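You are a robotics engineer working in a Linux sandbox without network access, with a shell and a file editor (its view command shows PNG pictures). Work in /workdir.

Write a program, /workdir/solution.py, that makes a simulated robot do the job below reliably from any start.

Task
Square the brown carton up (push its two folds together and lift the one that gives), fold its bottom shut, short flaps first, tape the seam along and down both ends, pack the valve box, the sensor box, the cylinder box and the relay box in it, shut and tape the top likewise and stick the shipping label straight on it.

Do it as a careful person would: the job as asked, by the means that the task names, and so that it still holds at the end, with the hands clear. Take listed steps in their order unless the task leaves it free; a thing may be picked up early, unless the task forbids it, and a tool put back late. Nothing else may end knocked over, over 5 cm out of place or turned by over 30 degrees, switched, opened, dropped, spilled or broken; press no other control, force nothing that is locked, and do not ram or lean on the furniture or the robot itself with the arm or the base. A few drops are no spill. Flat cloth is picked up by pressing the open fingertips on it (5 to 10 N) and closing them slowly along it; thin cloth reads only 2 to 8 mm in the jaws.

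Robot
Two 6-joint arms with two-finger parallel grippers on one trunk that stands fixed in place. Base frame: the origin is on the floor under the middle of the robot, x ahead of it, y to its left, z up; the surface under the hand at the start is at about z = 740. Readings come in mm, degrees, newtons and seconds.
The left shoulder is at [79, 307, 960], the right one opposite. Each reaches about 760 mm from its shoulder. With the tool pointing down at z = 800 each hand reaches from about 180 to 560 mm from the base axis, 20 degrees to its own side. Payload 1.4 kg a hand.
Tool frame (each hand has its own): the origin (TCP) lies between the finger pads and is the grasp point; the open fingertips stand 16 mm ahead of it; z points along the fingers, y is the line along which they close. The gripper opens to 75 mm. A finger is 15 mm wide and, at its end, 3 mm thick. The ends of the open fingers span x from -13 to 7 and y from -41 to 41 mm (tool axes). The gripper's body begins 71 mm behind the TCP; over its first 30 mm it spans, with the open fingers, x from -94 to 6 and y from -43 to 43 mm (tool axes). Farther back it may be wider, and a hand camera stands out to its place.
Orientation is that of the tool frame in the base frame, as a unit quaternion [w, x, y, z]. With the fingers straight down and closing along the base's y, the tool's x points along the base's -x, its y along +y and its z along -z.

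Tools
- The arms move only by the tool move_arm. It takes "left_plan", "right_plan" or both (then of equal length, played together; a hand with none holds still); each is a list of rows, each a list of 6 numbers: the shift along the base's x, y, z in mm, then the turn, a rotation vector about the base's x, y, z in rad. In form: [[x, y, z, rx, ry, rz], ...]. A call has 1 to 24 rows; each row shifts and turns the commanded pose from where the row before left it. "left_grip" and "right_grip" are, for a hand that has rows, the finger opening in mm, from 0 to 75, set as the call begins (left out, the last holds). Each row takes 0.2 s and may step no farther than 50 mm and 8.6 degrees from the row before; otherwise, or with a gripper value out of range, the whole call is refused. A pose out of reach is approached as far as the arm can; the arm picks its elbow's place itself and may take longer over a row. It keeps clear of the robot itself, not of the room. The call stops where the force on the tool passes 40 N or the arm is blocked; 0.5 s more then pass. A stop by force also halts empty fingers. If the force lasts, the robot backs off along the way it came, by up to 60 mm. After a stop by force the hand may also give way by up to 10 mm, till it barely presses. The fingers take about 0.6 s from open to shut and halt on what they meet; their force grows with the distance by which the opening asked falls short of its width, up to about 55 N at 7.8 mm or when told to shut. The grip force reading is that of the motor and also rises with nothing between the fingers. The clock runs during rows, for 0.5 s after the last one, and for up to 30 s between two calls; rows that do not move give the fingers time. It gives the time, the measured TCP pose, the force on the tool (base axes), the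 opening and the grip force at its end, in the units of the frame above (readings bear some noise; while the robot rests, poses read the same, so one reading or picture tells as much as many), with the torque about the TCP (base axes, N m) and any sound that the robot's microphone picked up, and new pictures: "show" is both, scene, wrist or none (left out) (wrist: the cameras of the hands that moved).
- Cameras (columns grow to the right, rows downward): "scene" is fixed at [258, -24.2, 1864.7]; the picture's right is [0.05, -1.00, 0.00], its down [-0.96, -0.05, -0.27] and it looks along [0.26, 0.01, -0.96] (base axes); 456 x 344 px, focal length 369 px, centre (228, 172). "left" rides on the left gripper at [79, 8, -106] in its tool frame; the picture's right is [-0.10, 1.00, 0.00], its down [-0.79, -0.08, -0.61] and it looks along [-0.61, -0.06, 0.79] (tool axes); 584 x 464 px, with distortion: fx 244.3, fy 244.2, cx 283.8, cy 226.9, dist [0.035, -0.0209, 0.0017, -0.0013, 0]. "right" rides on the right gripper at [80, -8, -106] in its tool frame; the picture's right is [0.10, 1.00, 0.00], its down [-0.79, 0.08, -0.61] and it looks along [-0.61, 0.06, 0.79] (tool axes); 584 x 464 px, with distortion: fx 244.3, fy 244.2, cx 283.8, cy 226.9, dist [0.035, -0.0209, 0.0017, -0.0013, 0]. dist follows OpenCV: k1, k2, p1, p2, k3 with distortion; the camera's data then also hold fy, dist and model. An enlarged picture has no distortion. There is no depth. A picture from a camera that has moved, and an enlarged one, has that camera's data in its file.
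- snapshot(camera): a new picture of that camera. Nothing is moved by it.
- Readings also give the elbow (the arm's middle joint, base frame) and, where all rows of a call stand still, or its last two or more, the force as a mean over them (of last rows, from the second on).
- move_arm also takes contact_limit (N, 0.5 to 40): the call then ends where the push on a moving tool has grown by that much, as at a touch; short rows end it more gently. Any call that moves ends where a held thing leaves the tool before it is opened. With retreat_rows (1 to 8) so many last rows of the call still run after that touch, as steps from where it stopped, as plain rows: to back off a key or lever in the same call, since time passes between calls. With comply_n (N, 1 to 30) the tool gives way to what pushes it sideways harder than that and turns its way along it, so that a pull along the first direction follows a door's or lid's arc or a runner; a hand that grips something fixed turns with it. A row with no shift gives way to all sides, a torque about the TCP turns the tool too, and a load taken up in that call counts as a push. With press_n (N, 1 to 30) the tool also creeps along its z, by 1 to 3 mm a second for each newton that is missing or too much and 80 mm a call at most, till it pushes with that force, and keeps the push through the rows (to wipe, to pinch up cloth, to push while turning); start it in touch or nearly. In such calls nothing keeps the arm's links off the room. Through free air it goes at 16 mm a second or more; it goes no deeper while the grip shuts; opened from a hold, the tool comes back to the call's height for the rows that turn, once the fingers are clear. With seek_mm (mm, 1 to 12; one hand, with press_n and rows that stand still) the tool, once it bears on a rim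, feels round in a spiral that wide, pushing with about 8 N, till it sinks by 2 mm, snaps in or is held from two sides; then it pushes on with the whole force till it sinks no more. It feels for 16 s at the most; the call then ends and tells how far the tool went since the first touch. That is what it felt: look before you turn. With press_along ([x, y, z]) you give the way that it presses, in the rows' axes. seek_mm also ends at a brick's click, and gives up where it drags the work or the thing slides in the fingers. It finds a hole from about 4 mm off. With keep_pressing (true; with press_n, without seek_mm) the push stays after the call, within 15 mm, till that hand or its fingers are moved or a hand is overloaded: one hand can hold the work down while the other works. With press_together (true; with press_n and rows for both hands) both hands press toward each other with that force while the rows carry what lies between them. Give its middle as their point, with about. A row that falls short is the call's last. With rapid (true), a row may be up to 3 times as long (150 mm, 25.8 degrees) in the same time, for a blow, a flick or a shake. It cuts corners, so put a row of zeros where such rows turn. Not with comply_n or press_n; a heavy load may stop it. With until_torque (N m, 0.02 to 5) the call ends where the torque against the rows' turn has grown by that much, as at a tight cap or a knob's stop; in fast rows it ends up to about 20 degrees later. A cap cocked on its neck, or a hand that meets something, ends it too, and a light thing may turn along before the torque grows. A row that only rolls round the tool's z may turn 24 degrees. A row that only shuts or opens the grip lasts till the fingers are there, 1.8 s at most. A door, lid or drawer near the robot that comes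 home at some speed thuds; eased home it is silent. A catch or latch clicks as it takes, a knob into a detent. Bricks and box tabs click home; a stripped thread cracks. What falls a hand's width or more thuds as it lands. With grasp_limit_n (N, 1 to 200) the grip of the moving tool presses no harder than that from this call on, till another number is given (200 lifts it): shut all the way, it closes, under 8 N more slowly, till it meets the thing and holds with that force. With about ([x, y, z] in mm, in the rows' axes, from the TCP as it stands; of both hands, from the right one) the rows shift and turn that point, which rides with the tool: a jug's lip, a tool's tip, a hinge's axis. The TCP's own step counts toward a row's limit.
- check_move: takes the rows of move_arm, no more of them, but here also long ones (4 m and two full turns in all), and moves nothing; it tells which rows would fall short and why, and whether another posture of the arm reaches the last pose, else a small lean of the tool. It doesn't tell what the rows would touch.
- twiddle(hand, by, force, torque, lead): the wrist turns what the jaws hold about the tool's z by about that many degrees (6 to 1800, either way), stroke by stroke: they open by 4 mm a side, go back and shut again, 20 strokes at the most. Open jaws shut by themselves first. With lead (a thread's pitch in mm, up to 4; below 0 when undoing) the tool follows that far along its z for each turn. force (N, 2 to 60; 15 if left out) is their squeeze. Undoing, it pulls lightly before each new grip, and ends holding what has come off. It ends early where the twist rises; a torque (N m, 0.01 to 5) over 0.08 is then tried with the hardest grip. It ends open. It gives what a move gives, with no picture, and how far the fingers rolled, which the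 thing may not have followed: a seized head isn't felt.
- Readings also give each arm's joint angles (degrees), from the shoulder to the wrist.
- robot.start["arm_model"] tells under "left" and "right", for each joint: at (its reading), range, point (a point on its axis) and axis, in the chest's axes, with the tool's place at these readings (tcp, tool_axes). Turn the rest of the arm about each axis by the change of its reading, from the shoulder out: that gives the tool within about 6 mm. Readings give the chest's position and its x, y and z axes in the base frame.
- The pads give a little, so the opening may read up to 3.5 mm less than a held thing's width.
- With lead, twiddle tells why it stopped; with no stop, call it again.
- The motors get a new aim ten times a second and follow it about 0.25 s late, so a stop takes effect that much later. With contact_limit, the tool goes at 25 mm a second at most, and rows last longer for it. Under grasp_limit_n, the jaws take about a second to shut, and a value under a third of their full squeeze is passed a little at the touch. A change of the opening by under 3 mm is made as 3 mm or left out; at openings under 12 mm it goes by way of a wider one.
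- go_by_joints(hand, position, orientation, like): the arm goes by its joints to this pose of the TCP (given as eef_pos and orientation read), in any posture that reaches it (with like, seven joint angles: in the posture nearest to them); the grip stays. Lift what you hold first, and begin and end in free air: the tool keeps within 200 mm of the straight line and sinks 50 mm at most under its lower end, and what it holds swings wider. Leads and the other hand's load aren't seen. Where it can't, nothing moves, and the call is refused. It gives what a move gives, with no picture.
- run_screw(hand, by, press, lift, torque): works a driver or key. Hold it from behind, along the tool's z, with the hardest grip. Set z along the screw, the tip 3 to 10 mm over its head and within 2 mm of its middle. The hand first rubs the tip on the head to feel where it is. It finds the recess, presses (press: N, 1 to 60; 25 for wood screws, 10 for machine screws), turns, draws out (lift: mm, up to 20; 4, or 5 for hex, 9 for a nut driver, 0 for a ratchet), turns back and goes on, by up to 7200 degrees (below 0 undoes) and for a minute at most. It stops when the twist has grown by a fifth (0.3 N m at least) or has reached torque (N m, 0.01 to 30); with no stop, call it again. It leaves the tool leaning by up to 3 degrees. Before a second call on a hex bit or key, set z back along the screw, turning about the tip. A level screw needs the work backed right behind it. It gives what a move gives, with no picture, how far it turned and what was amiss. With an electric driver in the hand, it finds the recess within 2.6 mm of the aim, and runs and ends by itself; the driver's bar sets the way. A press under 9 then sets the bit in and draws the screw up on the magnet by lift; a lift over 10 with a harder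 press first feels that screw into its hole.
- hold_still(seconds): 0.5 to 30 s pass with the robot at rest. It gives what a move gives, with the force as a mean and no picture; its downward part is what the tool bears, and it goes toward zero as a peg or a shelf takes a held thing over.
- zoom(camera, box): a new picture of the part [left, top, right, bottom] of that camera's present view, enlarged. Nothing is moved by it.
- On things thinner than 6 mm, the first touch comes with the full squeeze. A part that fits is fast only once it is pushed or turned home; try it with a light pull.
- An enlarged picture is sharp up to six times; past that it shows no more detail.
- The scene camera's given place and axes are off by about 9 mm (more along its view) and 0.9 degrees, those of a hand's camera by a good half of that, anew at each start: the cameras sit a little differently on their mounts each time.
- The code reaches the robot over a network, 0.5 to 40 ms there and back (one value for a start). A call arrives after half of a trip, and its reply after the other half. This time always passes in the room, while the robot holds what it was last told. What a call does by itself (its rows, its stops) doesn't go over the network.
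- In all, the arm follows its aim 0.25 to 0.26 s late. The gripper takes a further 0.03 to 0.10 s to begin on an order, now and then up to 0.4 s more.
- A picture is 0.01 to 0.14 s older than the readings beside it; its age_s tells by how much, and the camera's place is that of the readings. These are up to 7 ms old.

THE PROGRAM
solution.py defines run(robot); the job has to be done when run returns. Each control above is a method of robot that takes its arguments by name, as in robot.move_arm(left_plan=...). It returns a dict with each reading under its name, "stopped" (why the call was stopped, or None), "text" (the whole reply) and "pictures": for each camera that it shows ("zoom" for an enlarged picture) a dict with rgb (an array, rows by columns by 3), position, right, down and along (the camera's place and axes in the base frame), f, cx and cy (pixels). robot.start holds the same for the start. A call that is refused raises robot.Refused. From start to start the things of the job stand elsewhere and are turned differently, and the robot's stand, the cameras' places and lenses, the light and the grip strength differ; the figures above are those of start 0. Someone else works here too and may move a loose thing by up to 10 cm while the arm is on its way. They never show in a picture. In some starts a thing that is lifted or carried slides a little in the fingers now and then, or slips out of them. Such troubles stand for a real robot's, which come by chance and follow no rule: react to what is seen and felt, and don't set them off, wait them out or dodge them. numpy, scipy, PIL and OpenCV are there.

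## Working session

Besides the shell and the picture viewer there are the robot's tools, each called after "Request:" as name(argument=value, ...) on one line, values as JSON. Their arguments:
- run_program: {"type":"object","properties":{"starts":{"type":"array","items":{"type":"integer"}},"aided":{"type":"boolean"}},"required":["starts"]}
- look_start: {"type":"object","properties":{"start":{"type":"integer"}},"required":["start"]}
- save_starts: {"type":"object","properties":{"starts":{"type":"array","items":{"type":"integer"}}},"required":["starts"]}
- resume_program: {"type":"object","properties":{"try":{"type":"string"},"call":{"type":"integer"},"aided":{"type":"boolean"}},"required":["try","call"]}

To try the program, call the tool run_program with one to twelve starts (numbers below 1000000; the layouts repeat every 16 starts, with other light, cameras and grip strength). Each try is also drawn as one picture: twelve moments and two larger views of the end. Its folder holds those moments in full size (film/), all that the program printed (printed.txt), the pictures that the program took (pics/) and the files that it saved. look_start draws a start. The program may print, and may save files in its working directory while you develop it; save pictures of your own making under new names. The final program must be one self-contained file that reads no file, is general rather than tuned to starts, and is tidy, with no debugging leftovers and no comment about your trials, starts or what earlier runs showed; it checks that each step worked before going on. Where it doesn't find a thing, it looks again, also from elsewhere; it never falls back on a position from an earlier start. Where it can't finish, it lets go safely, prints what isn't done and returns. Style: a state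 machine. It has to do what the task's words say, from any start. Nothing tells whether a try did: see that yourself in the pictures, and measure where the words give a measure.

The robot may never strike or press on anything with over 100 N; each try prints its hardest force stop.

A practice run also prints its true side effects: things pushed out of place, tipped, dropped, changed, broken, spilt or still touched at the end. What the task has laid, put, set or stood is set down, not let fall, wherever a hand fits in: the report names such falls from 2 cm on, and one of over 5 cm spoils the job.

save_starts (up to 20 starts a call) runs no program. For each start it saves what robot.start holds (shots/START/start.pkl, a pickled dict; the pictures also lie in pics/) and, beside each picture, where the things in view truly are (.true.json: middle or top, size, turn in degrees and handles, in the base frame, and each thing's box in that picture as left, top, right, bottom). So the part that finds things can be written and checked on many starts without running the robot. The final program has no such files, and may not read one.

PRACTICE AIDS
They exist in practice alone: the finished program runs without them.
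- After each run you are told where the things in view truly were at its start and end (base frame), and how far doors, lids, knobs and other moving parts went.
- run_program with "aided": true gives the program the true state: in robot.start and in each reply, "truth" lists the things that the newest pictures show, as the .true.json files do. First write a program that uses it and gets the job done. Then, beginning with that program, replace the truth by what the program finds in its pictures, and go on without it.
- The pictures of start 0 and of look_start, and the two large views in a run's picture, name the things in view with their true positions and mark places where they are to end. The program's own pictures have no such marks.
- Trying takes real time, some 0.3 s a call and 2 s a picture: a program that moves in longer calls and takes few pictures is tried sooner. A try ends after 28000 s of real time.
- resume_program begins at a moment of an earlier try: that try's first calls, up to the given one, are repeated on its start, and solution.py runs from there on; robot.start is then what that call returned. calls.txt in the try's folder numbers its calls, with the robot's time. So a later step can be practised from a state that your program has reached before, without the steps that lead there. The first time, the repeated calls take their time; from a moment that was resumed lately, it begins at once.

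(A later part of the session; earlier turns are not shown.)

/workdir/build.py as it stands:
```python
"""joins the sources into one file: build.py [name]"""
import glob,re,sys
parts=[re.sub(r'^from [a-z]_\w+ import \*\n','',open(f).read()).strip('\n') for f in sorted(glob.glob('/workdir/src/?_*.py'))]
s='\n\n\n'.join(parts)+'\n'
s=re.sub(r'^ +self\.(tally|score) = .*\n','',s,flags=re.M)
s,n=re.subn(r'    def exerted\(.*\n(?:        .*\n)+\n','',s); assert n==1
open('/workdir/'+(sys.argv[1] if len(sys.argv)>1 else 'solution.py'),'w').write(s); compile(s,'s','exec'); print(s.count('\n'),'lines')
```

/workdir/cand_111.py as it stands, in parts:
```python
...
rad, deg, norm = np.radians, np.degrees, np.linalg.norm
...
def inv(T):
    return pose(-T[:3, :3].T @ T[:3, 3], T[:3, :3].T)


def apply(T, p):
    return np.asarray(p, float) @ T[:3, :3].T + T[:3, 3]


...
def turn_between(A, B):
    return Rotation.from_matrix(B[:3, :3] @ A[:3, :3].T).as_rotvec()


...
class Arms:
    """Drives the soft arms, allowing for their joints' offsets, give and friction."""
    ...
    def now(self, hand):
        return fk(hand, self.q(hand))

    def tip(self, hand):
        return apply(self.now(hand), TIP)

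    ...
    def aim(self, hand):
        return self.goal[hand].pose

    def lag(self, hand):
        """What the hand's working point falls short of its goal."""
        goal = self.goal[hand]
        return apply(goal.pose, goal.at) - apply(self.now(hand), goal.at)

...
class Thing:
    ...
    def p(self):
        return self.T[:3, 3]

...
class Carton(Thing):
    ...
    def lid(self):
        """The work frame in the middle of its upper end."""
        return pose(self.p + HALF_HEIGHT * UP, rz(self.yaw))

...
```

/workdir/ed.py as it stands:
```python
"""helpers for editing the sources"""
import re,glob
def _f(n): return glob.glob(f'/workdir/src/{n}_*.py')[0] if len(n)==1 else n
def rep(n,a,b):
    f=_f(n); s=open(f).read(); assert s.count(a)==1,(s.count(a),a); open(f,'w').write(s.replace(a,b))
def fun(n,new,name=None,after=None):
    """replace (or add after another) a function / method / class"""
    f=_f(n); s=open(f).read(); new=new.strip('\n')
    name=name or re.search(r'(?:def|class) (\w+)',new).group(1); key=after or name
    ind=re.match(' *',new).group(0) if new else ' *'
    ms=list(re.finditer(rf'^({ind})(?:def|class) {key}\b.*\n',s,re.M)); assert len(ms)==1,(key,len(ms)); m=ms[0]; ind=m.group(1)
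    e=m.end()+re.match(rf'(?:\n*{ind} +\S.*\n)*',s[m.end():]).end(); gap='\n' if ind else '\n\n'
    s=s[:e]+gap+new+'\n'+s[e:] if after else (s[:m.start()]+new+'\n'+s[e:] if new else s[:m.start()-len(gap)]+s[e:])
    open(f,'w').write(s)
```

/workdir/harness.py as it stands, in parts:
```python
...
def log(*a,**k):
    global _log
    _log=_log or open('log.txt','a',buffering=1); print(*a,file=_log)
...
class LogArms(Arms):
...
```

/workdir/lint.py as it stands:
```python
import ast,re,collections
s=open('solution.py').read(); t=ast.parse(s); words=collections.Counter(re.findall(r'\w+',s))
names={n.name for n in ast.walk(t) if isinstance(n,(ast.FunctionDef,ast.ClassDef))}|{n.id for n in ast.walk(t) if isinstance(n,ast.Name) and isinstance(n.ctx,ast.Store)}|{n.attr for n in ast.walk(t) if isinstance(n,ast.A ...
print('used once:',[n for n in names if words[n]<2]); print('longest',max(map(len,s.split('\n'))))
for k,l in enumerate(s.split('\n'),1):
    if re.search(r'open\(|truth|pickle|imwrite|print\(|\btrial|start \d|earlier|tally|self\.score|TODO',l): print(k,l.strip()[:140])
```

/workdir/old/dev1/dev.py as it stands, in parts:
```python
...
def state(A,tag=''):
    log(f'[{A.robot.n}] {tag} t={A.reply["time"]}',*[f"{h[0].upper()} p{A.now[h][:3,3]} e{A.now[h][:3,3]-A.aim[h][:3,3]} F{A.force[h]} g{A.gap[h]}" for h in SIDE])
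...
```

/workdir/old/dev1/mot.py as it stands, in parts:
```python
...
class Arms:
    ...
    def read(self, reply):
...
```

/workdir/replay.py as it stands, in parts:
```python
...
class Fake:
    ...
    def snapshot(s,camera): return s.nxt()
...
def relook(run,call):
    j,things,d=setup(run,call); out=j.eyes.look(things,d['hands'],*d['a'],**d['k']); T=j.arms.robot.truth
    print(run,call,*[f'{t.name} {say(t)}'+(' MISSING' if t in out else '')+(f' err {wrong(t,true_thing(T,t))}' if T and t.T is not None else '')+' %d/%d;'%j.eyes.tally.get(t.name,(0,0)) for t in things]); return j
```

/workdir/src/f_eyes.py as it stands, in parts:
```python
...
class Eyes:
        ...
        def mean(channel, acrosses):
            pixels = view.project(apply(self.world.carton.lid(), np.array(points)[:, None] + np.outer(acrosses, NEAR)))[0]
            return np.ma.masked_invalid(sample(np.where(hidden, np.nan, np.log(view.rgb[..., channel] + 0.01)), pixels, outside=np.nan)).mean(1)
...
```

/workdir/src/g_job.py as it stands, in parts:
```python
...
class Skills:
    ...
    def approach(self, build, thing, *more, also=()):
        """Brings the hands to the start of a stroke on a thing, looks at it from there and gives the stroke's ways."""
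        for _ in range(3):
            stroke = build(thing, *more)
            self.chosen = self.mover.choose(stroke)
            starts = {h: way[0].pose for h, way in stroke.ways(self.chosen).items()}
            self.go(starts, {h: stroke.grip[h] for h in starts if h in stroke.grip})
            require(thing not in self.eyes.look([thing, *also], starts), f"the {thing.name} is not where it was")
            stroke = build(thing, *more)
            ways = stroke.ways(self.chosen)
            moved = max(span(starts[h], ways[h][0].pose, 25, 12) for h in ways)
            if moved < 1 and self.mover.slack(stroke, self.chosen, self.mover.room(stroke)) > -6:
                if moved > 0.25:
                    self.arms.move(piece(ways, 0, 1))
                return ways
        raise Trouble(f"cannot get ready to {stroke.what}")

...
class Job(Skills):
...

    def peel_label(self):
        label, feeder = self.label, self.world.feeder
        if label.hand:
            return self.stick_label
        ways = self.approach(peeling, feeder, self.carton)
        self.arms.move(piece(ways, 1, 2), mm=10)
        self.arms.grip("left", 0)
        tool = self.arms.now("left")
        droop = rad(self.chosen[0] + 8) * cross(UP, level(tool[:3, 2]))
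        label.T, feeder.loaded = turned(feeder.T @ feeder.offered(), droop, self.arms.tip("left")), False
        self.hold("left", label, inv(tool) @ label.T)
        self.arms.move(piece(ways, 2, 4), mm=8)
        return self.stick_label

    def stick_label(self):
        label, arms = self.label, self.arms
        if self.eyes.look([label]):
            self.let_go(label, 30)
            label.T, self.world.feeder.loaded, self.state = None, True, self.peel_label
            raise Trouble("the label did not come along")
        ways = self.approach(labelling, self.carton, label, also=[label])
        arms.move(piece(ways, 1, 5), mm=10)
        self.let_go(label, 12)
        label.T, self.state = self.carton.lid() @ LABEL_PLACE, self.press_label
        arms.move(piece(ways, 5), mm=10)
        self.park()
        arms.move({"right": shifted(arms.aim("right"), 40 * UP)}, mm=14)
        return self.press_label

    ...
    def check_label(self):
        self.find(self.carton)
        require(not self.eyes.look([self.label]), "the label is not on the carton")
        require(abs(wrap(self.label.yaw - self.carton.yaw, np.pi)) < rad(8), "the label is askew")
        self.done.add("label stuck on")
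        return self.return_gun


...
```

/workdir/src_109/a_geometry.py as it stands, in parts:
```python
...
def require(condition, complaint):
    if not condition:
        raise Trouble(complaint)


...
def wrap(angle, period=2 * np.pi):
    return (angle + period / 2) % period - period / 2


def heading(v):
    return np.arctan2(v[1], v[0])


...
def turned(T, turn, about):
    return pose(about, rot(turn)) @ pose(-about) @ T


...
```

```bash
cd /workdir; cp solution.py cand_111.py; ls runs | tail -3; wc -l runs/111_start92/calls.txt; tail -3 runs/111_start92/calls.txt | cut -c1-200; cat > solution.py <<'E'
import sys; sys.path.insert(0,'/workdir')
from harness import *
def first(job):
    A=job.arms; base=LogArms.play
    def tell():
        R=A.robot; R.snapshot(camera='right'); T=R.truth
        l=T.get('shipping label'); 
        return f"label {l and (np.round(l['centre'],1), l['yaw'])} rotlag {deg(turn_between(A.now('left'),A.aim('left'))).round(1)} lag {A.lag('left').round()} Rtip {apply(inv(job.carton.lid()),A.tip('right')).round()} Ltip {apply(inv(job.carton.lid()),A.tip('left')).round()} q {np.round(A.reply['left_joint angles'])}"
    def play(s,paths,*a,**k):
        if job.state.__name__!='stick_label' or s.robot.n<588 or k.get('rapid'): return base(s,paths,*a,**k)
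        n=max(map(len,paths.values())); log('   before',tell())
        for i in range(0,n,2): Arms.play(s,{h:p[i:i+2] or p[-1:] for h,p in paths.items()},*a,**k); log(f'   [{s.robot.n}]',tell())
    LogArms.play=play
def run(robot): play(robot,resume=('111_start92',583),mishaps=2,until='press_label',first=first)
E
```

```text
110_start88
110_start92
111_start92
605 runs/111_start92/calls.txt
603 892.1 s snapshot
604 892.3 s zoom
605 892.5 s snapshot
```

Request:
resume_program(try="111_start92", call=583, aided=true)

```text
start 92: the program ran to its end; ended at 887 s after 32 calls; force stops 0; side effects: none; picture: runs/112_start92/film.png
truly, at the start (base frame, mm): valve box middle [367.0, -83.0, 758.0], turned 2.0 degrees; brown carton inside top [493.0, -249.0, 818.0], turned -103.0 degrees; sensor box middle [655.0, 177.0, 754.0], turned -132.0 degrees; cylinder box middle [367.0, 45.0, 756.0], turned 129.0 degrees; relay box middle [461.0, 177.0, 757.0], turned 39.0 degrees; shipping label middle [497.0, -13.0, 815.0], turned -59.0 degrees; brown carton front bottom flap middle [450.0, -239.0, 742.0], turned to 0.0 degrees (shut 90.0, open 0.0); brown carton left bottom flap middle [462.0, -206.0, 748.0], turned to 0.0 degrees (shut 90.0, open 0.0); brown carton back bottom flap middle [415.0, -385.0, 751.0], turned to 0.0 degrees (shut 90.0, open 0.0); brown carton right bottom flap middle [411.0, -420.0, 744.0], turned to -0.0 degrees (shut 90.0, open 0.0); label feeder middle [524.0, 3.0, 777.0], turned -59.0 degrees; brown carton left wall middle [545.0, -225.0, 748.0], turned to 2.0 degrees (shut 90.0, open 0.0); brown carton back wall middle [502.0, -405.0, 751.0], turned to 178.0 degrees (shut 90.0, open 0.0); brown carton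 left top flap middle [627.0, -245.0, 748.0], turned to 0.0 degrees (shut 90.0, open 0.0); brown carton front top flap middle [623.0, -280.0, 742.0], turned to 0.0 degrees (shut 90.0, open 0.0); brown carton back top flap middle [588.0, -426.0, 751.0], turned to 0.0 degrees (shut 90.0, open 0.0)
truly, at the end (base frame, mm): brown carton middle [488.0, -141.0, 792.0], turned -52.0 degrees; shipping label middle [405.0, -212.0, 845.0], turned -137.0 degrees; brown carton back top flap middle [402.0, -217.0, 843.0], turned to 90.3 degrees (shut 90.0, open 0.0); brown carton right top flap middle [475.0, -250.0, 834.0], turned to 98.0 degrees (shut 90.0, open 0.0); brown carton front top flap middle [458.0, -164.0, 843.0], turned to 90.5 degrees (shut 90.0, open 0.0); brown carton back wall middle [372.0, -241.0, 792.0], turned to 92.6 degrees (shut 90.0, open 0.0); brown carton left top flap middle [385.0, -132.0, 833.0], turned to 100.0 degrees (shut 90.0, open 0.0); brown carton right wall middle [500.0, -279.0, 792.0], turned to 87.4 degrees (shut 90.0, open 0.0); brown carton left wall middle [360.0, -103.0, 792.0], turned to 87.4 degrees (shut 90.0, open 0.0); label feeder middle [524.0, 3.0, 777.0], turned -59.0 degrees; leaflet middle [812.0, -252.0, 873.0], turned -79.0 degrees; red tape gun middle [525.0, -644.0, 769.0], turned 16.0 degrees
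truly, parts that move: brown carton front bottom flap turns from 90 (shut) to 0 (open) degrees: 0 at the start, 0 to 90.5 on the way, 90 at the end; brown carton left bottom flap turns from 90 (shut) to 0 (open) degrees: 0 at the start, 0 to 98.7 on the way, 89.7 at the end; brown carton back bottom flap turns from 90 (shut) to 0 (open) degrees: 0 at the start, 0 to 90.5 on the way, 90 at the end; brown carton right bottom flap turns from 90 (shut) to 0 (open) degrees: -0 at the start, -0 to 95.7 on the way, 89.7 at the end; brown carton left wall turns from 90 (shut) to 0 (open) degrees: 2 at the start, 2 to 87.5 on the way, 87.4 at the end; brown carton back wall turns from 90 (shut) to 0 (open) degrees: 178 at the start, 92.6 to 178 on the way, 92.6 at the end; brown carton left top flap turns from 90 (shut) to 0 (open) degrees: 0 at the start, 0 to 172 on the way, 100 at the end; brown carton front top flap turns from 90 (shut) to 0 (open) degrees: 0 at the start, -0.5 to 90.6 on the way, 90.5 at the end
```

```bash
cd /workdir && cp cand_111.py solution.py; cut -c1-260 runs/112_start92/log.txt; grep -n "    def play" -B2 -A50 src/b_arms.py | cut -c1-170; grep -n "    def move" -A22 src/b_arms.py | cut -c1-170
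```

```text
== [583] stick_label t863 wall0 pics0
   [584] look  cpu0.2 label (472,-2,869) y33 err [1.7 0.2 2. ] [ 0.  -0.   3.1] 39/39;
   [585] play t870 R lag[ 1. -2.  1.] F[-0. -0.  1.] g0.0 L lag[ 0.  1. -3.] F[0. 1. 1.] g0.2  | (430,-191,792) y128 roll0 sq87 lb90 rb90 fb91 bb90 lt100 rt98 ft91 bt90
   [589] look lr cpu0.5 carton (427,-189,793) y128 roll0 sq87 lb91 rb99 fb91 bb91 lt92 rt95 ft90 bt90 err [-3.1  2.3  0.7] [-0.1 -0.1 -0.8] 282/291; label (396,-211,889) y-56 err [-1.   5.2  1.1] [-0.   0.  -1.5] 22/22;
   before label (array([ 397., -216.,  888.]), -144.0) rotlag [0.  0.  0.9] lag [ 4. -1. -1.] Rtip [-113.   40.   48.] Ltip [40. 43. 58.] q [ 41.  48.   0.  92. -27.  38.  71.]
   [591] label (array([ 404., -210.,  875.]), -138.0) rotlag [-0.8 -0.7 -0.2] lag [-2. -1.  8.] Rtip [-113.   37.   47.] Ltip [37. 43. 50.] q [ 42.  47.   0.  98. -34.  45.  75.]
   before label (array([ 405., -210.,  876.]), -138.0) rotlag [-0.8 -0.7 -0.2] lag [-2. -1.  8.] Rtip [-113.   37.   47.] Ltip [37. 43. 50.] q [ 42.  47.   0.  98. -34.  45.  75.]
   [594] label (array([ 405., -212.,  874.]), -137.0) rotlag [ 0.1  0.2 -0. ] lag [-0.  0. -4.] Rtip [-105.   39.   42.] Ltip [36. 45. 45.] q [ 42.  48.   0.  98. -36.  45.  75.]
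   [596] label (array([ 404., -214.,  864.]), -137.0) rotlag [-0.5 -0.4 -0. ] lag [ 1. -0.  1.] Rtip [-90.  38.  40.] Ltip [38. 45. 28.] q [ 42.  50.   0.  98. -38.  45.  75.]
   [598] label (array([ 405., -215.,  862.]), -137.0) rotlag [-0.3 -0.2 -0. ] lag [-0.  0. -1.] Rtip [-70.  39.  36.] Ltip [37. 45. 24.] q [ 42.  50.   0.  98. -39.  45.  75.]
   [600] label (array([ 405., -216.,  858.]), -137.0) rotlag [-0.   0.1 -0.2] lag [-2.  0. -1.] Rtip [-52.  37.  31.] Ltip [37. 43. 18.] q [ 42.  52.   0.  98. -40.  45.  75.]
   [602] label (array([ 405., -216.,  859.]), -137.0) rotlag [ 0.6  0.7 -0.2] lag [-3.  1. -8.] Rtip [-32.  38.  28.] Ltip [37. 43. 18.] q [ 42.  52.   0.  98. -42.  45.  75.]
   [604] label (array([ 405., -216.,  859.]), -137.0) rotlag [ 0.6  0.6 -0.2] lag [-3.  1. -8.] Rtip [-31.  39.  11.] Ltip [37. 43. 18.] q [ 42.  52.   0.  98. -42.  45.  75.]
   [606] label (array([ 404., -215.,  858.]), -137.0) rotlag [ 0.6  0.6 -0.2] lag [-3.  1. -8.] Rtip [-31.  40.   3.] Ltip [37. 43. 18.] q [ 42.  52.   0.  98. -42.  45.  75.]
   [608] label (array([ 404., -215.,  858.]), -137.0) rotlag [ 0.6  0.6 -0.2] lag [-3.  1. -8.] Rtip [-30.  40.   3.] Ltip [37. 43. 18.] q [ 42.  52.   0.  98. -42.  45.  75.]
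   before label (array([ 404., -215.,  858.]), -137.0) rotlag [ 0.6  0.6 -0.2] lag [-3.  1. -8.] Rtip [-30.  40.   3.] Ltip [37. 43. 18.] q [ 42.  52.   0.  98. -42.  45.  75.]
   [611] label (array([ 404., -214.,  856.]), -137.0) rotlag [ 0.7  0.9 -0.2] lag [-3.  1. -9.] Rtip [-30.  40.   3.] Ltip [37. 43. 19.] q [ 42.  52.   0.  98. -42.  45.  75.]
   [613] play t883 L lag[-1.  2.  1.] F[-0.  1.  1.] g12.2 R lag[ 3. -1.  0.] F[ 0. -0. -6.] g0.0  | (430,-191,792) y128 roll0 sq87 lb90 rb90 fb91 bb90 lt100 rt98 ft90 bt90
   [614] play t886 L lag[-1.  1. -2.] F[-0.  1. -4.] g12.2  | (430,-191,792) y128 roll-0 sq87 lb90 rb90 fb90 bb90 lt100 rt98 ft90 bt90
   [615] play t887 R lag[-1. -2. -3.] F[ 0. -0.  0.] g0.0  | (430,-191,792) y128 roll-0 sq87 lb91 rb90 fb90 bb90 lt100 rt98 ft90 bt90
== [615] press_label t887 wall45 pics17
== [615] end t887 wall45 pics17
181-        return q
182-
183:    def play(self, paths, grip=None, rapid=False, **options):
184-        """Plays goals, a row for each, both hands in step."""
185-        limit = (90, 24) if rapid else (49, 8.4)
186-        rows = {h: [] for h in paths}
187-        sent, kept = dict(self.sent), (dict(self.goal), dict(self.lead))
188-        try:
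189-            for k in range(max(map(len, paths.values()))):
190-                asked = {h: self.command(h, as_push(path[min(k, len(path) - 1)])) for h, path in paths.items()}
191-                legs = {h: (fk(h, sent[h]), fk(h, asked[h])) for h in paths}
192-                n = len(fractions(max(span(*leg, *limit) for leg in legs.values())))
193-                for h, (A, B) in legs.items():
194-                    rows[h] += [(np.r_[B[:3, 3] - A[:3, 3], turn_between(A, B)] / n).tolist()] * n
195-                sent.update(asked)
196-        except Trouble:
197-            self.goal, self.lead = kept
198-            raise
199-        self.sent = sent
200-        options.update({h + "_grip": float(opening) for h, opening in (grip or {}).items()}, **({"rapid": True} if rapid else {}))
201-        self.heard = ""
202-        for first in range(0, max(map(len, rows.values())), 24):
203-            self.reply = self.robot.move_arm(**{h + "_plan": r[first:first + 24] for h, r in rows.items()}, **options)
204-            text = self.reply["text"]
205-            self.heard += "".join(line for line in text.splitlines() if line.startswith("heard"))
206-            if self.reply["stopped"] or "out of reach" in text:
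207-                for hand in paths:
208-                    self.lead[hand] = np.zeros(6)
209-                    self.start_afresh(hand)
210-                raise Trouble(f"the arm was stopped ({self.reply['stopped'] or 'out of reach'})")
211-
212-    def move(self, goals, mm=30, degrees=6, **options):
213-        """Moves straight through the goals, by about that much a row."""
214-        goals = {h: [as_push(g) for g in (way if isinstance(way, list) else [way])] for h, way in goals.items()}
215-        paths = {h: [self.goal[h]] for h in goals}
216-        for k in range(max(map(len, goals.values()))):
217-            legs = {h: (paths[h][-1], way[min(k, len(way) - 1)]) for h, way in goals.items()}
218-            steps = max(max(span(a.pose, b.pose, mm, degrees), norm(b.force - a.force) / 6) for a, b in legs.values())
219-            for h, (a, b) in legs.items():
220-                at = b.at if b.force.any() else a.at
221-                paths[h] += [Push(blend(a.pose, b.pose, t), a.force + t * (b.force - a.force), at) for t in fractions(steps)[:-1]] + [b]
222-        self.play({h: path[1:] for h, path in paths.items()}, **options)
223-
224-    def grip(self, hand, opening, newtons=200):
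225-        self.play({hand: [self.goal[hand]]}, {hand: opening}, grasp_limit_n=newtons)
226-        return self.opening(hand)
227-
228-    def wait(self, seconds=0.5):
229-        self.reply = self.robot.hold_still(seconds=seconds)
212:    def move(self, goals, mm=30, degrees=6, **options):
213-        """Moves straight through the goals, by about that much a row."""
214-        goals = {h: [as_push(g) for g in (way if isinstance(way, list) else [way])] for h, way in goals.items()}
215-        paths = {h: [self.goal[h]] for h in goals}
216-        for k in range(max(map(len, goals.values()))):
217-            legs = {h: (paths[h][-1], way[min(k, len(way) - 1)]) for h, way in goals.items()}
218-            steps = max(max(span(a.pose, b.pose, mm, degrees), norm(b.force - a.force) / 6) for a, b in legs.values())
219-            for h, (a, b) in legs.items():
220-                at = b.at if b.force.any() else a.at
221-                paths[h] += [Push(blend(a.pose, b.pose, t), a.force + t * (b.force - a.force), at) for t in fractions(steps)[:-1]] + [b]
222-        self.play({h: path[1:] for h, path in paths.items()}, **options)
223-
224-    def grip(self, hand, opening, newtons=200):
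225-        self.play({hand: [self.goal[hand]]}, {hand: opening}, grasp_limit_n=newtons)
226-        return self.opening(hand)
227-
228-    def wait(self, seconds=0.5):
229-        self.reply = self.robot.hold_still(seconds=seconds)
```

```bash
cd /workdir && cat > e.py <<'E'
from ed import *
rep('g','''        ways = self.approach(labelling, self.carton, label, also=[label])
''','''        for _ in range(3):
            ways = self.approach(labelling, self.carton, label, also=[label])
            if self.skew() < 1.5:
                break
''')
rep('g','''        require(abs(wrap(self.label.yaw - self.carton.yaw, np.pi)) < rad(8), "the label is askew")
''','''        require(self.skew() < 8, "the label is askew")
''')
rep('g','''    def peel_label(self):
''','''    def skew(self):
        """The angle between the label and the carton as last seen."""
        return abs(deg(wrap(self.label.yaw - self.carton.yaw, np.pi)))

    def peel_label(self):
''')
E
./py e.py; cat > solution.py <<'E'
import sys; sys.path.insert(0,'/workdir')
from harness import play
def run(robot): play(robot,resume=('111_start92',583),mishaps=2)
E
```

```text
(no output)
```

Request:
resume_program(try="111_start92", call=583, aided=true)

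```text
start 92: the program ran to its end; ended at 898 s after 32 calls; force stops 0; side effects: none; picture: runs/113_start92/film.png
truly, at the start (base frame, mm): valve box middle [367.0, -83.0, 758.0], turned 2.0 degrees; brown carton inside top [493.0, -249.0, 818.0], turned -103.0 degrees; sensor box middle [655.0, 177.0, 754.0], turned -132.0 degrees; cylinder box middle [367.0, 45.0, 756.0], turned 129.0 degrees; relay box middle [461.0, 177.0, 757.0], turned 39.0 degrees; shipping label middle [497.0, -13.0, 815.0], turned -59.0 degrees; brown carton front bottom flap middle [450.0, -239.0, 742.0], turned to 0.0 degrees (shut 90.0, open 0.0); brown carton left bottom flap middle [462.0, -206.0, 748.0], turned to 0.0 degrees (shut 90.0, open 0.0); brown carton back bottom flap middle [415.0, -385.0, 751.0], turned to 0.0 degrees (shut 90.0, open 0.0); brown carton right bottom flap middle [411.0, -420.0, 744.0], turned to -0.0 degrees (shut 90.0, open 0.0); label feeder middle [524.0, 3.0, 777.0], turned -59.0 degrees; brown carton left wall middle [545.0, -225.0, 748.0], turned to 2.0 degrees (shut 90.0, open 0.0); brown carton back wall middle [502.0, -405.0, 751.0], turned to 178.0 degrees (shut 90.0, open 0.0); brown carton left top flap middle [627.0, -245.0, 748.0], turned to 0.0 degrees (shut 90.0, open 0.0); brown carton front top flap middle [623.0, -280.0, 742.0], turned to 0.0 degrees (shut 90.0, open 0.0); brown carton back top flap middle [588.0, -426.0, 751.0], turned to 0.0 degrees (shut 90.0, open 0.0)
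truly, at the end (base frame, mm): brown carton middle [488.0, -141.0, 792.0], turned -52.0 degrees; shipping label middle [401.0, -217.0, 845.0], turned -136.0 degrees
truly, parts that move: brown carton front bottom flap turns from 90 (shut) to 0 (open) degrees: 0 at the start, 0 to 0 on the way, 0 at the end; brown carton left bottom flap turns from 90 (shut) to 0 (open) degrees: 0 at the start, 0 to 0 on the way, 0 at the end; brown carton back bottom flap turns from 90 (shut) to 0 (open) degrees: 0 at the start, 0 to 90 on the way, 90 at the end; brown carton right bottom flap turns from 90 (shut) to 0 (open) degrees: -0 at the start, -0 to 89.7 on the way, 89.7 at the end; brown carton left wall turns from 90 (shut) to 0 (open) degrees: 2 at the start, 2 to 87.4 on the way, 87.4 at the end; brown carton back wall turns from 90 (shut) to 0 (open) degrees: 178 at the start, 92.6 to 178 on the way, 92.6 at the end; brown carton left top flap turns from 90 (shut) to 0 (open) degrees: 0 at the start, 0 to 100 on the way, 100 at the end; brown carton front top flap turns from 90 (shut) to 0 (open) degrees: 0 at the start, 0 to 90.6 on the way, 90.5 at the end
all done
```

```bash
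cd /workdir && ./py build.py && ./py lint.py; cut -c1-300 runs/113_start92/log.txt
```

```text
2614 lines
used once: []
longest 167
2070 print(f"{step[0]}: {trouble}")
2083 print("not done: " + ", ".join(missing) if missing else "all done")
== [583] stick_label t863 wall0 pics0
   [584] look  cpu0.2 label (472,-2,869) y33 err [1.7 0.2 2. ] [-0.  -0.   3.1] 39/39;
   [585] approach t870 R lag[ 1. -3.  2.] F[-0. -1.  2.] g0.0 L lag[-0.  2. -3.] F[-0.  1. -0.] g0.2  | (430,-191,792) y128 roll0 sq87 lb91 rb99 fb91 bb90 lt100 rt98 ft91 bt90
   [589] look lr cpu0.5 carton (427,-188,793) y128 roll-0 sq87 lb91 rb99 fb91 bb91 lt92 rt95 ft90 bt90 err [-3.4  2.4  0.8] [-0.1 -0.  -0.7] 283/290; label (398,-213,890) y-55 err [-0.5  3.   1.1] [ 0.   0.  -0.9] 17/17;
   [590] approach t872 L lag[-1. -1.  7.] F[-0. -0.  1.] g0.2 R lag[ 1. -2.  1.] F[ 0. -0.  0.] g0.0  | (430,-191,792) y128 roll-0 sq87 lb91 rb90 fb91 bb91 lt100 rt98 ft91 bt90
   [591] approach t873 R lag[ 1. -2.  0.] F[ 0. -0.  0.] g0.0  
   [595] look lr cpu0.5 carton (427,-189,793) y128 roll0 sq87 lb91 rb99 fb91 bb91 lt92 rt95 ft90 bt90 err [-3.5  1.8  1. ] [-0.1  0.1 -0.7] 264/279; label (402,-207,880) y-50 err [-1.2  4.1  1.3] [ 0.  -0.  -1.7] 22/22;
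   [596] approach t875 R lag[ 1. -2.  1.] F[ 0. -0.  0.] g0.0 L lag[1. 1. 2.] F[0. 0. 1.] g0.2  
   [600] look lr cpu0.5 carton (427,-189,793) y128 roll0 sq87 lb91 rb99 fb91 bb91 lt92 rt95 ft90 bt90 err [-3.1  1.9  0.9] [-0.  -0.  -0.9] 264/280; label (399,-211,886) y-50 err [-0.9  4.9  1. ] [ 0.   0.  -1.7] 22/22;
   [601] stick_label t880 L lag[-2.  1. -5.] F[-0. -0. -0.] g0.2 R lag[ 2. -0.  0.] F[ 0.  0. -7.] g0.0  | (430,-191,792) y128 roll0 sq87 lb91 rb90 fb91 bb91 lt100 rt98 ft90 bt90
   [602] let_go t881 L lag[-2.  1. -5.] F[-0. -0. -0.] g12.2  
   [603] stick_label t883 L lag[1. 1. 2.] F[0. 1. 1.] g12.2 R lag[ 3. -1.  1.] F[ 0. -0. -6.] g0.0  
   [604] park t886 L lag[ 2.  2. -1.] F[ 0.  0. -1.] g12.2  
   [605] stick_label t887 R lag[-2. -2. -3.] F[ 0. -0. -0.] g0.0  
== [605] press_label t887 wall31 pics10
   [606] approach t888 R lag[-2. -2. -3.] F[ 0. -0. -0.] g0.0  
   [609] look r cpu0.3 carton (428,-190,793) y127 roll0 sq88 lb91 rb99 fb91 bb91 lt92 rt95 ft90 bt90 err [-2.3  1.   0.5] [ 0.3  0.3 -1.2] 207/216; label (398,-216,845) y-48 err [-2.7  0.9 -0.5] [ 0.3 -0.1 -1.5] 50/50;
   [611] press_label t895 R lag[-1. -1. -1.] F[ 0.  0. -0.] g0.0  | (430,-191,792) y128 roll0 sq87 lb91 rb99 fb91 bb91 lt100 rt98 ft90 bt90
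== [611] check_label t895 wall38 pics12
   [612] park t898 R lag[ 1. -1.  1.] F[0. 0. 1.] g0.0  | ?
   [613] look  cpu0.2 carton (428,-190,792) y127 roll0 sq87 lb91 rb99 fb91 bb91 lt92 rt95 ft90 bt90 err ? 362/366;
   [614] look  cpu0.2 label (398,-215,845) y-47 err [-3.2  1.7 -0.1] [ 0.  -0.  -1.4] 50/50;
== [614] return_gun t898 wall41 pics14
   [615] look  cpu0.2 tape gun (515,-644,769) y16 err ? 93/95;
!! all done
== [615] end t898 wall42 pics15
```

```bash
cd /workdir && sed -n 1,181p src/b_arms.py | cut -c1-180
```

```text
from a_geometry import *
# ---------------------------------------------------------------- the arms

SIDE = {"left": 1.0, "right": -1.0}
OTHER = {"left": "right", "right": "left"}
NOMINAL_BASE = {hand: vec(60, 300 * side, 960) for hand, side in SIDE.items()}
BASE = dict(NOMINAL_BASE)  # set right as the cameras learn where the arms truly stand
Q_LOW = rad([-148, -88, 2, -88, 2, -118])
Q_HIGH = rad([173, 118, 175, 88, 178, 118])
UPPER, FORE, FORE_BEND, WRIST = 264.0, np.hypot(245, 60), np.arctan2(60, 245), 74.0
TCP_OFFSET = vec(44, 0, 166.3)
TOOL_AT_ZERO = ry(np.pi / 2)
TIP = vec(0, 0, 16)
STIFFNESS = vec(80, 80, 80, 10, 10, 10)  # N m per rad
FRICTION_LAG = rad([0.2, 0.75, 0.65, 0.62, 0.44, 0.4])


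def chain(hand, q):
    """Elbow, two wrist points and the tool pose for six joint angles."""
    s = SIDE[hand]
    R = rz(-s * q[0])
    shoulder = BASE[hand] + 20 * R[:, 0]
    R = R @ ry(q[1])
    elbow = shoulder + UPPER * R[:, 2]
    R = R @ ry(q[2] - np.pi / 2)
    wrist = elbow + R @ vec(245, 0, 60)
    R = R @ ry(q[3])
    knuckle = wrist + WRIST * R[:, 0]
    R = R @ rz(s * (q[4] - np.pi / 2)) @ rx(-s * q[5]) @ TOOL_AT_ZERO
    return elbow, wrist, knuckle, pose(knuckle + R @ TCP_OFFSET, R)


def fk(hand, q):
    return chain(hand, q)[-1]


def ik(hand, T):
    """Joint angles for a tool pose, and their distance (rad) from the nearest limit; below 0 is out of reach."""
    s = SIDE[hand]
    w = T[:3, 3] - T[:3, :3] @ TCP_OFFSET - BASE[hand]
    swing = heading(w)
    M = rz(-swing) @ T[:3, :3] @ TOOL_AT_ZERO.T
    pitch = wrap(np.arctan2(-M[2, 0], M[0, 0]) - np.pi / 2) + np.pi / 2
    yaw = np.arcsin(min(1, max(-1, M[1, 0])))
    roll = np.arctan2(-M[1, 2], M[1, 1])
    r = np.hypot(w[0], w[1]) - 20 - WRIST * np.cos(pitch)
    z = w[2] + WRIST * np.sin(pitch)
    c = (r * r + z * z - UPPER ** 2 - FORE ** 2) / (2 * UPPER * FORE)
    bend = np.arccos(min(1, max(-1, c)))
    lean = np.arctan2(r, z) - np.arctan2(FORE * np.sin(bend), UPPER + FORE * np.cos(bend))
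    elbow = bend + FORE_BEND
    q = vec(-s * swing, lean, elbow, pitch - lean - elbow + np.pi / 2, np.pi / 2 + s * yaw, -s * roll)
    return q, min((q - Q_LOW).min(), (Q_HIGH - q).min(), 0.5 * (bend - 0.25) if c < 1 else 0.875 - c)


def joint_twists(hand, q):
    """How the hand moves (shift of the origin, turn) per rad of each joint."""
    s = SIDE[hand]
    elbow, wrist, knuckle, T = chain(hand, q)
    base, R = BASE[hand], rz(-s * q[0])
    axes = [-s * UP, R[:, 1], R[:, 1], R[:, 1], s * cross(knuckle - wrist, R[:, 1]) / WRIST, -s * T[:3, 2]]
    return np.hstack([np.cross([base, base + 20 * R[:, 0], elbow, wrist, knuckle, knuckle], axes), axes]).T


def jacobian(hand, q, point):
    """Motion (mm per rad of each joint) of a point given in the tool frame."""
    twists = joint_twists(hand, q)
    return twists[:3] + np.cross(twists[3:].T, apply(fk(hand, q), point)).T


def fingertips(p, z, x=None, y=None):
    """The tool pose that has the fingertips at p."""
    return frame(p, z, x, y) @ pose(-TIP)


class Push(NamedTuple):
    """A tool pose, with the force that a point of the tool is to exert there."""
    pose: np.ndarray
    force: np.ndarray = ZERO
    at: np.ndarray = TIP


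def as_push(goal):
    return goal if isinstance(goal, Push) else Push(goal)


def placed(W, way):
    return [Push(W @ goal.pose, W[:3, :3] @ goal.force, goal.at) for goal in map(as_push, way)]


class Arms:
    """Drives the soft arms, allowing for their joints' offsets, give and friction."""

    def __init__(self, robot):
        BASE.update(NOMINAL_BASE)
        self.robot = robot
        self.offset = {h: np.zeros(6) for h in SIDE}
        self.lead = {h: np.zeros(6) for h in SIDE}
        self.weight = {h: (0.0, ZERO) for h in SIDE}
        self.reply = robot.start
        self.sent, self.goal = {}, {}
        for hand in SIDE:
            self.start_afresh(hand)

    def reading(self, hand):
        w, x, y, z = self.reply[hand + "_orientation"]
        return pose(self.reply[hand + "_eef_pos"], Rotation.from_quat([x, y, z, w]).as_matrix())

    def angles(self, hand):
        return rad(np.delete(self.reply[hand + "_joint angles"], 2))

    def q(self, hand):
        return self.angles(hand) + self.offset[hand]

    def now(self, hand):
        return fk(hand, self.q(hand))

    def tip(self, hand):
        return apply(self.now(hand), TIP)

    def opening(self, hand):
        return self.reply[hand + "_opening"]

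    def pinching(self, hand):
        return self.opening(hand) > 1 and self.reply[hand + "_finger_force"] > 5

    def aim(self, hand):
        return self.goal[hand].pose

    def lag(self, hand):
        """What the hand's working point falls short of its goal."""
        goal = self.goal[hand]
        return apply(goal.pose, goal.at) - apply(self.now(hand), goal.at)

    def start_afresh(self, hand):
        """Takes it that the hand, free of outside force, has got to where it was told."""
        self.sent[hand] = ik(hand, shifted(self.reading(hand), BASE[hand] - NOMINAL_BASE[hand]))[0] + self.lead[hand]
        self.ease(hand)

    def line_up(self, hand):
        """In free air: tells the arm its goal outright, since after a stop it is not known just what it holds to."""
        q = self.command(hand, self.goal[hand])
        T = shifted(fk(hand, q), NOMINAL_BASE[hand] - BASE[hand])
        orientation = np.roll(Rotation.from_matrix(T[:3, :3]).as_quat(), 1)
        with contextlib.suppress(self.robot.Refused):
            self.reply = self.robot.go_by_joints(hand=hand, position=T[:3, 3].tolist(), orientation=orientation.tolist(),
                                                 like=np.insert(deg(q), 2, 0).tolist())
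            self.sent[hand] = q

    def ease(self, hand):
        self.goal[hand] = Push(self.now(hand))

    def give(self, hand, q, force, at):
        """How far the joints give under that force."""
        return jacobian(hand, q, at).T @ force / 1000 / STIFFNESS

    def sag(self, hand, q):
        """How far (mm) its load draws the hand from where it is told to be; at about 50 the robot takes the arm for blocked."""
        newtons, at = self.weight[hand]
        return norm(jacobian(hand, q, ZERO) @ self.give(hand, q, newtons * UP, at))

    def allowance(self, hand, q):
        newtons, at = self.weight[hand]
        return self.give(hand, q, newtons * UP, at) + self.lead[hand] - self.offset[hand]

    def exerted(self, hand, at=TIP):
        """The force that this point of the tool exerts, from how far the joints have given."""
        q = self.q(hand)
        given = self.sent[hand] - self.allowance(hand, q) - q
        return np.linalg.lstsq(np.array([self.give(hand, q, e, at) / FRICTION_LAG for e in np.eye(3)]).T, given / FRICTION_LAG, rcond=None)[0]

    def command(self, hand, goal):
        """The joint angles to ask for, so that the tool gets to the goal."""
        q, margin = ik(hand, goal.pose)
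        before, margin_before = ik(hand, self.aim(hand))
        require(margin > min(margin_before, 0) - 0.05, f"the {hand} arm cannot reach")
        self.lead[hand] = np.clip(self.lead[hand] + 8 * (q - before), -FRICTION_LAG, FRICTION_LAG)
        self.goal[hand] = goal
        q = np.clip(q + self.give(hand, q, goal.force, goal.at) + self.allowance(hand, q), Q_LOW, Q_HIGH)
        q[2] = max(q[2], FORE_BEND + 0.2)
        return q
```

```bash
cd /workdir && sed -n 178,223p src/f_eyes.py | cut -c1-180; sed -n 260,317p src/f_eyes.py | cut -c1-180
```

```text
            wedge = np.array([[-1.5, 0.7], [1.5, 0.7], [13, 18], [-5, 18]]) * (side, 1) * self.f / 244
            cv2.fillConvexPoly(drawn, np.int32(16 * (pixel + wedge)), 0, cv2.LINE_AA, 4)
        for side, (u, v) in ((side, np.int32(pixel)) for side, pixel in pixels.items()):
            match = cv2.matchTemplate(np.minimum(self.light[v - 34:v + 35, u - 34:u + 35], 0.9), np.float32(drawn[v - 10:v + 11, u - 10:u + 11]), cv2.TM_CCOEFF_NORMED)
            _, likeness, _, place = cv2.minMaxLoc(match)
            if likeness > 0.88:
                found.append((tips[side], pixels[side] + place - 24))
        return found


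# ---------------------------------------------------------------- finding things

def own_twists(T):
    """How a body moves (shift of the origin, turn) when it shifts along and turns about its own axes."""
    R = T[:3, :3]
    return np.block([[R, np.cross(T[:3, 3], R.T).T], [np.zeros((3, 3)), R]])


def nudged(T, step):
    return T @ pose(step[:3], rot(step[3:]))


class Eyes:
    """Fits the things' outlines to the pictures; a Kalman filter also learns how the cameras sit and how the joints misread."""

    def __init__(self, robot, arms, world):
        self.robot, self.arms, self.world, self.greys = robot, arms, world, {}
        first = {camera: self.view(camera, picture) for camera, picture in robot.start["pictures"].items()}
        self.mount = {camera: inv(arms.now(camera)) @ view.T if camera in SIDE else view.T for camera, view in first.items()}
        self.overview, self.unused = first["scene"], [first[hand] for hand in SIDE]
        self.latest, self.agreement = {}, {}
        sizes = {**dict.fromkeys(first, 6), "left arm": 9, "right arm": 9, **{t.name: 6 + len(t.angles) for t in world.things}}
        self.slot = {name: slice(end - size, end) for (name, size), end in zip(sizes.items(), np.cumsum(list(sizes.values())))}
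        self.cov = np.eye(sum(sizes.values()))
        self.doubt("scene", np.diag(vec(7, 7, 14, *rad([0.7] * 3)) ** 2))
        for hand in SIDE:
            self.doubt(hand, np.diag(vec(3.5, 3.5, 6, *rad([0.45] * 3)) ** 2))
            A = np.diag(vec(*rad([0.6, 0.6, 0.6, 2.5, 2.5, 2.5]), 3, 3, 3))
            A[6:, :6] = -jacobian(hand, rad([0, 25, 90, 65, 90, 0]), ZERO) @ A[:6, :6]  # joints are off by degrees, yet the TCP only by millimetres
            self.doubt(hand + " arm", A @ A.T)

    def doubt(self, name, cov):
        slot = self.slot[name]
        self.cov[slot], self.cov[:, slot] = 0, 0
        self.cov[slot, slot] = cov

    def tool(self, view):
        return fk(view.camera, view.joints[view.camera][0] + self.arms.offset[view.camera]) if view.camera in SIDE else pose()

    def place(self, views):
        """Puts the cameras and the held things where they are now believed to be."""
        for view in views:
            view.T = self.tool(view) @ self.mount[view.camera]
        for thing in self.world.things:
            if thing.hand:
                thing.T = self.arms.now(thing.hand) @ thing.grasp

    # ---- fitting

    def twists(self, view, name, T, hand):
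        """How a body moves with each number of the filter's state."""
        twists = np.zeros((6, len(self.cov)))
        twists[:, self.slot[name]][:, :6] = own_twists(T)
        if hand in SIDE:
            twists[:, self.slot[hand + " arm"]] = np.hstack([joint_twists(hand, view.joints[hand][0] + self.arms.offset[hand]), np.eye(6, 3)])
        return twists

    def slopes(self, view, rim, twists, thing=None):
        """How many pixels each point of a rim moves out with each number of the filter's state."""
        slopes = np.hstack([rim.out, np.cross(rim.point, rim.out)]) @ (twists - self.twists(view, view.camera, view.T, view.camera))
        if thing and len(thing.angles):
            before = np.array([inv(thing.T @ part.pose) for part in thing.parts()])
            for k, change in enumerate(0.001 * np.eye(len(thing.angles))):
                twin = thing.bent(change)
                moves = (twin.T @ np.array([part.pose for part in twin.parts()]) @ before - np.eye(4))[rim.part, :3] / 0.001
                slopes[:, self.slot[thing.name].start + 6 + k] = np.einsum("ni,nij,nj->n", rim.out, moves, np.insert(rim.point, 3, 1, axis=1))
        return slopes * rim.scale[:, None]

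    def measure(self, view, tips, things, reach):
        """Slopes, misses and noise (pixels) of each thing's outline and of the fingertips."""
        for thing, rim in view.outlines(things, view.hidden(self.arms.offset)).items():
            if len(rim.part) > 3:
                slopes = self.slopes(view, rim, self.twists(view, thing.name, thing.T, thing.hand), thing)
                noise = np.hypot(0.8, 0.8 * rim.scale)
                likely = 3 * np.sqrt(((slopes @ self.cov) * slopes).sum(1))
                yield thing, slopes, view.misses(rim, 3 * noise + np.minimum(likely, reach)), noise
        for tip, pixel in tips:
            point = apply(self.tool(view), tip)
            rim = view.rim(None, None, np.array([point] * 2), np.cross(point - view.T[:3, 3], view.T[:3, :2].T))
            twists = self.twists(view, view.camera, np.zeros((4, 4)), view.camera)
            yield None, self.slopes(view, rim, twists), ((pixel - rim.pixel) * rim.normal).sum(1), np.full(2, 1.5)

    def shift(self, step):
        for camera, mount in self.mount.items():
            self.mount[camera] = nudged(mount, step[self.slot[camera]])
        for hand in SIDE:
            self.arms.offset[hand] = self.arms.offset[hand] + step[self.slot[hand + " arm"]][:6]
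            BASE[hand] = BASE[hand] + step[self.slot[hand + " arm"]][6:]
        for thing in self.world.known():
            own = step[self.slot[thing.name]]
            if thing.hand:
                thing.grasp = nudged(thing.grasp, own[:6])
            thing.become(thing.at(nudged(thing.T, own[:6])).bent(own[6:]))
```

```bash
cd /workdir && cat > skews.py <<'E'
"""final skew of the label against how it hung at the last look"""
from replay import *
import re,io,contextlib,multiprocessing as mp
def f(run):
    t=open(f'runs/{run}/log.txt').read(); a=re.findall(r'\[(\d+)\] look lr.*label',t)
    if not a or 'check_label' not in t: return
    n=int(a[-1]); m=int(re.findall(r'\[(\d+)\] look .*label',t)[-1])
    with contextlib.redirect_stdout(io.StringIO()): e=relook(run,m); j=relook(run,n)
    final=deg(wrap(e.label.yaw-e.carton.yaw,np.pi)); off=apply(inv(e.carton.lid()),e.label.p)
    L=j.label.T; droop=Rotation.align_vectors([UP],[L[:3,2]])[0].as_rotvec(); F=turned(L,droop,L[:3,3]); tw=heading(F[:3,0])
    own=deg(F[:3,:3].T@droop)
    return run,round(deg(wrap(heading(j.arms.now('left')[:3,2])-tw))),own[:2].round(),round(deg(wrap(heading(L[:3,0])-tw)),1),round(final,1),off[:2].round()
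if __name__=='__main__':
    runs=sorted(os.path.basename(d) for a in sys.argv[1:] for d in glob.glob(f'runs/{a}_*') if os.path.exists(d+'/rec.pkl'))
    with mp.get_context('fork').Pool(2) as p: r=[x for x in p.map(f,runs,1) if x]
    print('run gripskew droop(x,y) heading-twist final off')
    for x in sorted(r,key=lambda x:x[3]): print(*x)
    a,b=np.array([x[3:5] for x in r]).T; print(np.polyfit(a,b,1),b.std(),(b-a).std(),(b-a).mean(),abs(b-a).max())
E
./py skews.py 095 097 100 104 105 106 110 111 113
```

```text
run gripskew droop(x,y) heading-twist final off
097_start51 0 [ -0. -25.] 0.1 1.0 [-1. 41.]
100_start58 -1 [ -1. -24.] 0.1 -0.7 [-2. 43.]
095_start42 0 [ -1. -25.] 0.2 0.1 [-0. 40.]
097_start53 0 [ -1. -24.] 0.2 0.2 [-1. 39.]
095_start37 0 [ -1. -25.] 0.3 -0.4 [ 1. 43.]
095_start35 0 [ -2. -25.] 0.4 0.6 [ 1. 42.]
097_start52 -13 [ -6. -20.] 1.1 1.3 [ 1. 37.]
097_start57 -16 [ -5. -24.] 1.1 -2.0 [-3. 42.]
095_start36 -16 [ -5. -24.] 1.2 -2.1 [-0. 41.]
095_start45 -14 [ -6. -23.] 1.3 2.5 [ 4. 42.]
097_start47 -15 [ -6. -23.] 1.3 -0.2 [-2. 45.]
095_start41 -14 [ -6. -24.] 1.4 0.9 [ 1. 40.]
097_start56 -15 [ -7. -24.] 1.5 -0.1 [ 0. 38.]
100_start61 -15 [ -6. -26.] 1.5 0.5 [-1. 39.]
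097_start46 -33 [ -9. -20.] 1.7 -2.0 [-2. 41.]
097_start50 -30 [-10. -19.] 1.7 -0.4 [-4. 41.]
110_start88 -14 [ -7. -24.] 1.7 0.5 [-2. 37.]
097_start49 -31 [-10. -20.] 1.8 -1.8 [-1. 42.]
106_start72 -32 [ -9. -21.] 1.8 -2.8 [-2. 38.]
095_start44 -45 [-15. -15.] 2.0 1.9 [ 3. 36.]
100_start62 -29 [-10. -22.] 2.2 0.1 [-1. 39.]
106_start80 -45 [-14. -18.] 2.2 -0.3 [-0. 41.]
097_start55 -42 [-15. -17.] 2.3 5.2 [ 4. 36.]
095_start39 -42 [-14. -18.] 2.4 1.1 [ 2. 38.]
095_start34 -30 [-11. -23.] 2.5 -0.3 [-3. 39.]
095_start40 -26 [-12. -23.] 2.5 2.8 [ 2. 40.]
111_start92 -41 [-16. -18.] 2.5 4.4 [-1. 34.]
100_start59 -28 [-12. -24.] 2.6 2.1 [-1. 44.]
095_start43 -28 [-14. -23.] 3.0 0.8 [-1. 40.]
097_start48 -41 [-17. -20.] 3.0 1.2 [ 3. 37.]
097_start54 -58 [-19. -18.] 3.0 -2.3 [-3. 45.]
113_start92 -41 [-17. -20.] 3.1 5.3 [-2. 39.]
095_start38 -46 [-18. -22.] 3.6 -2.0 [-1. 42.]
[ 0.4 -0.3] 1.994086758853924 2.0200146377743833 -1.2787878787878788 5.6
```

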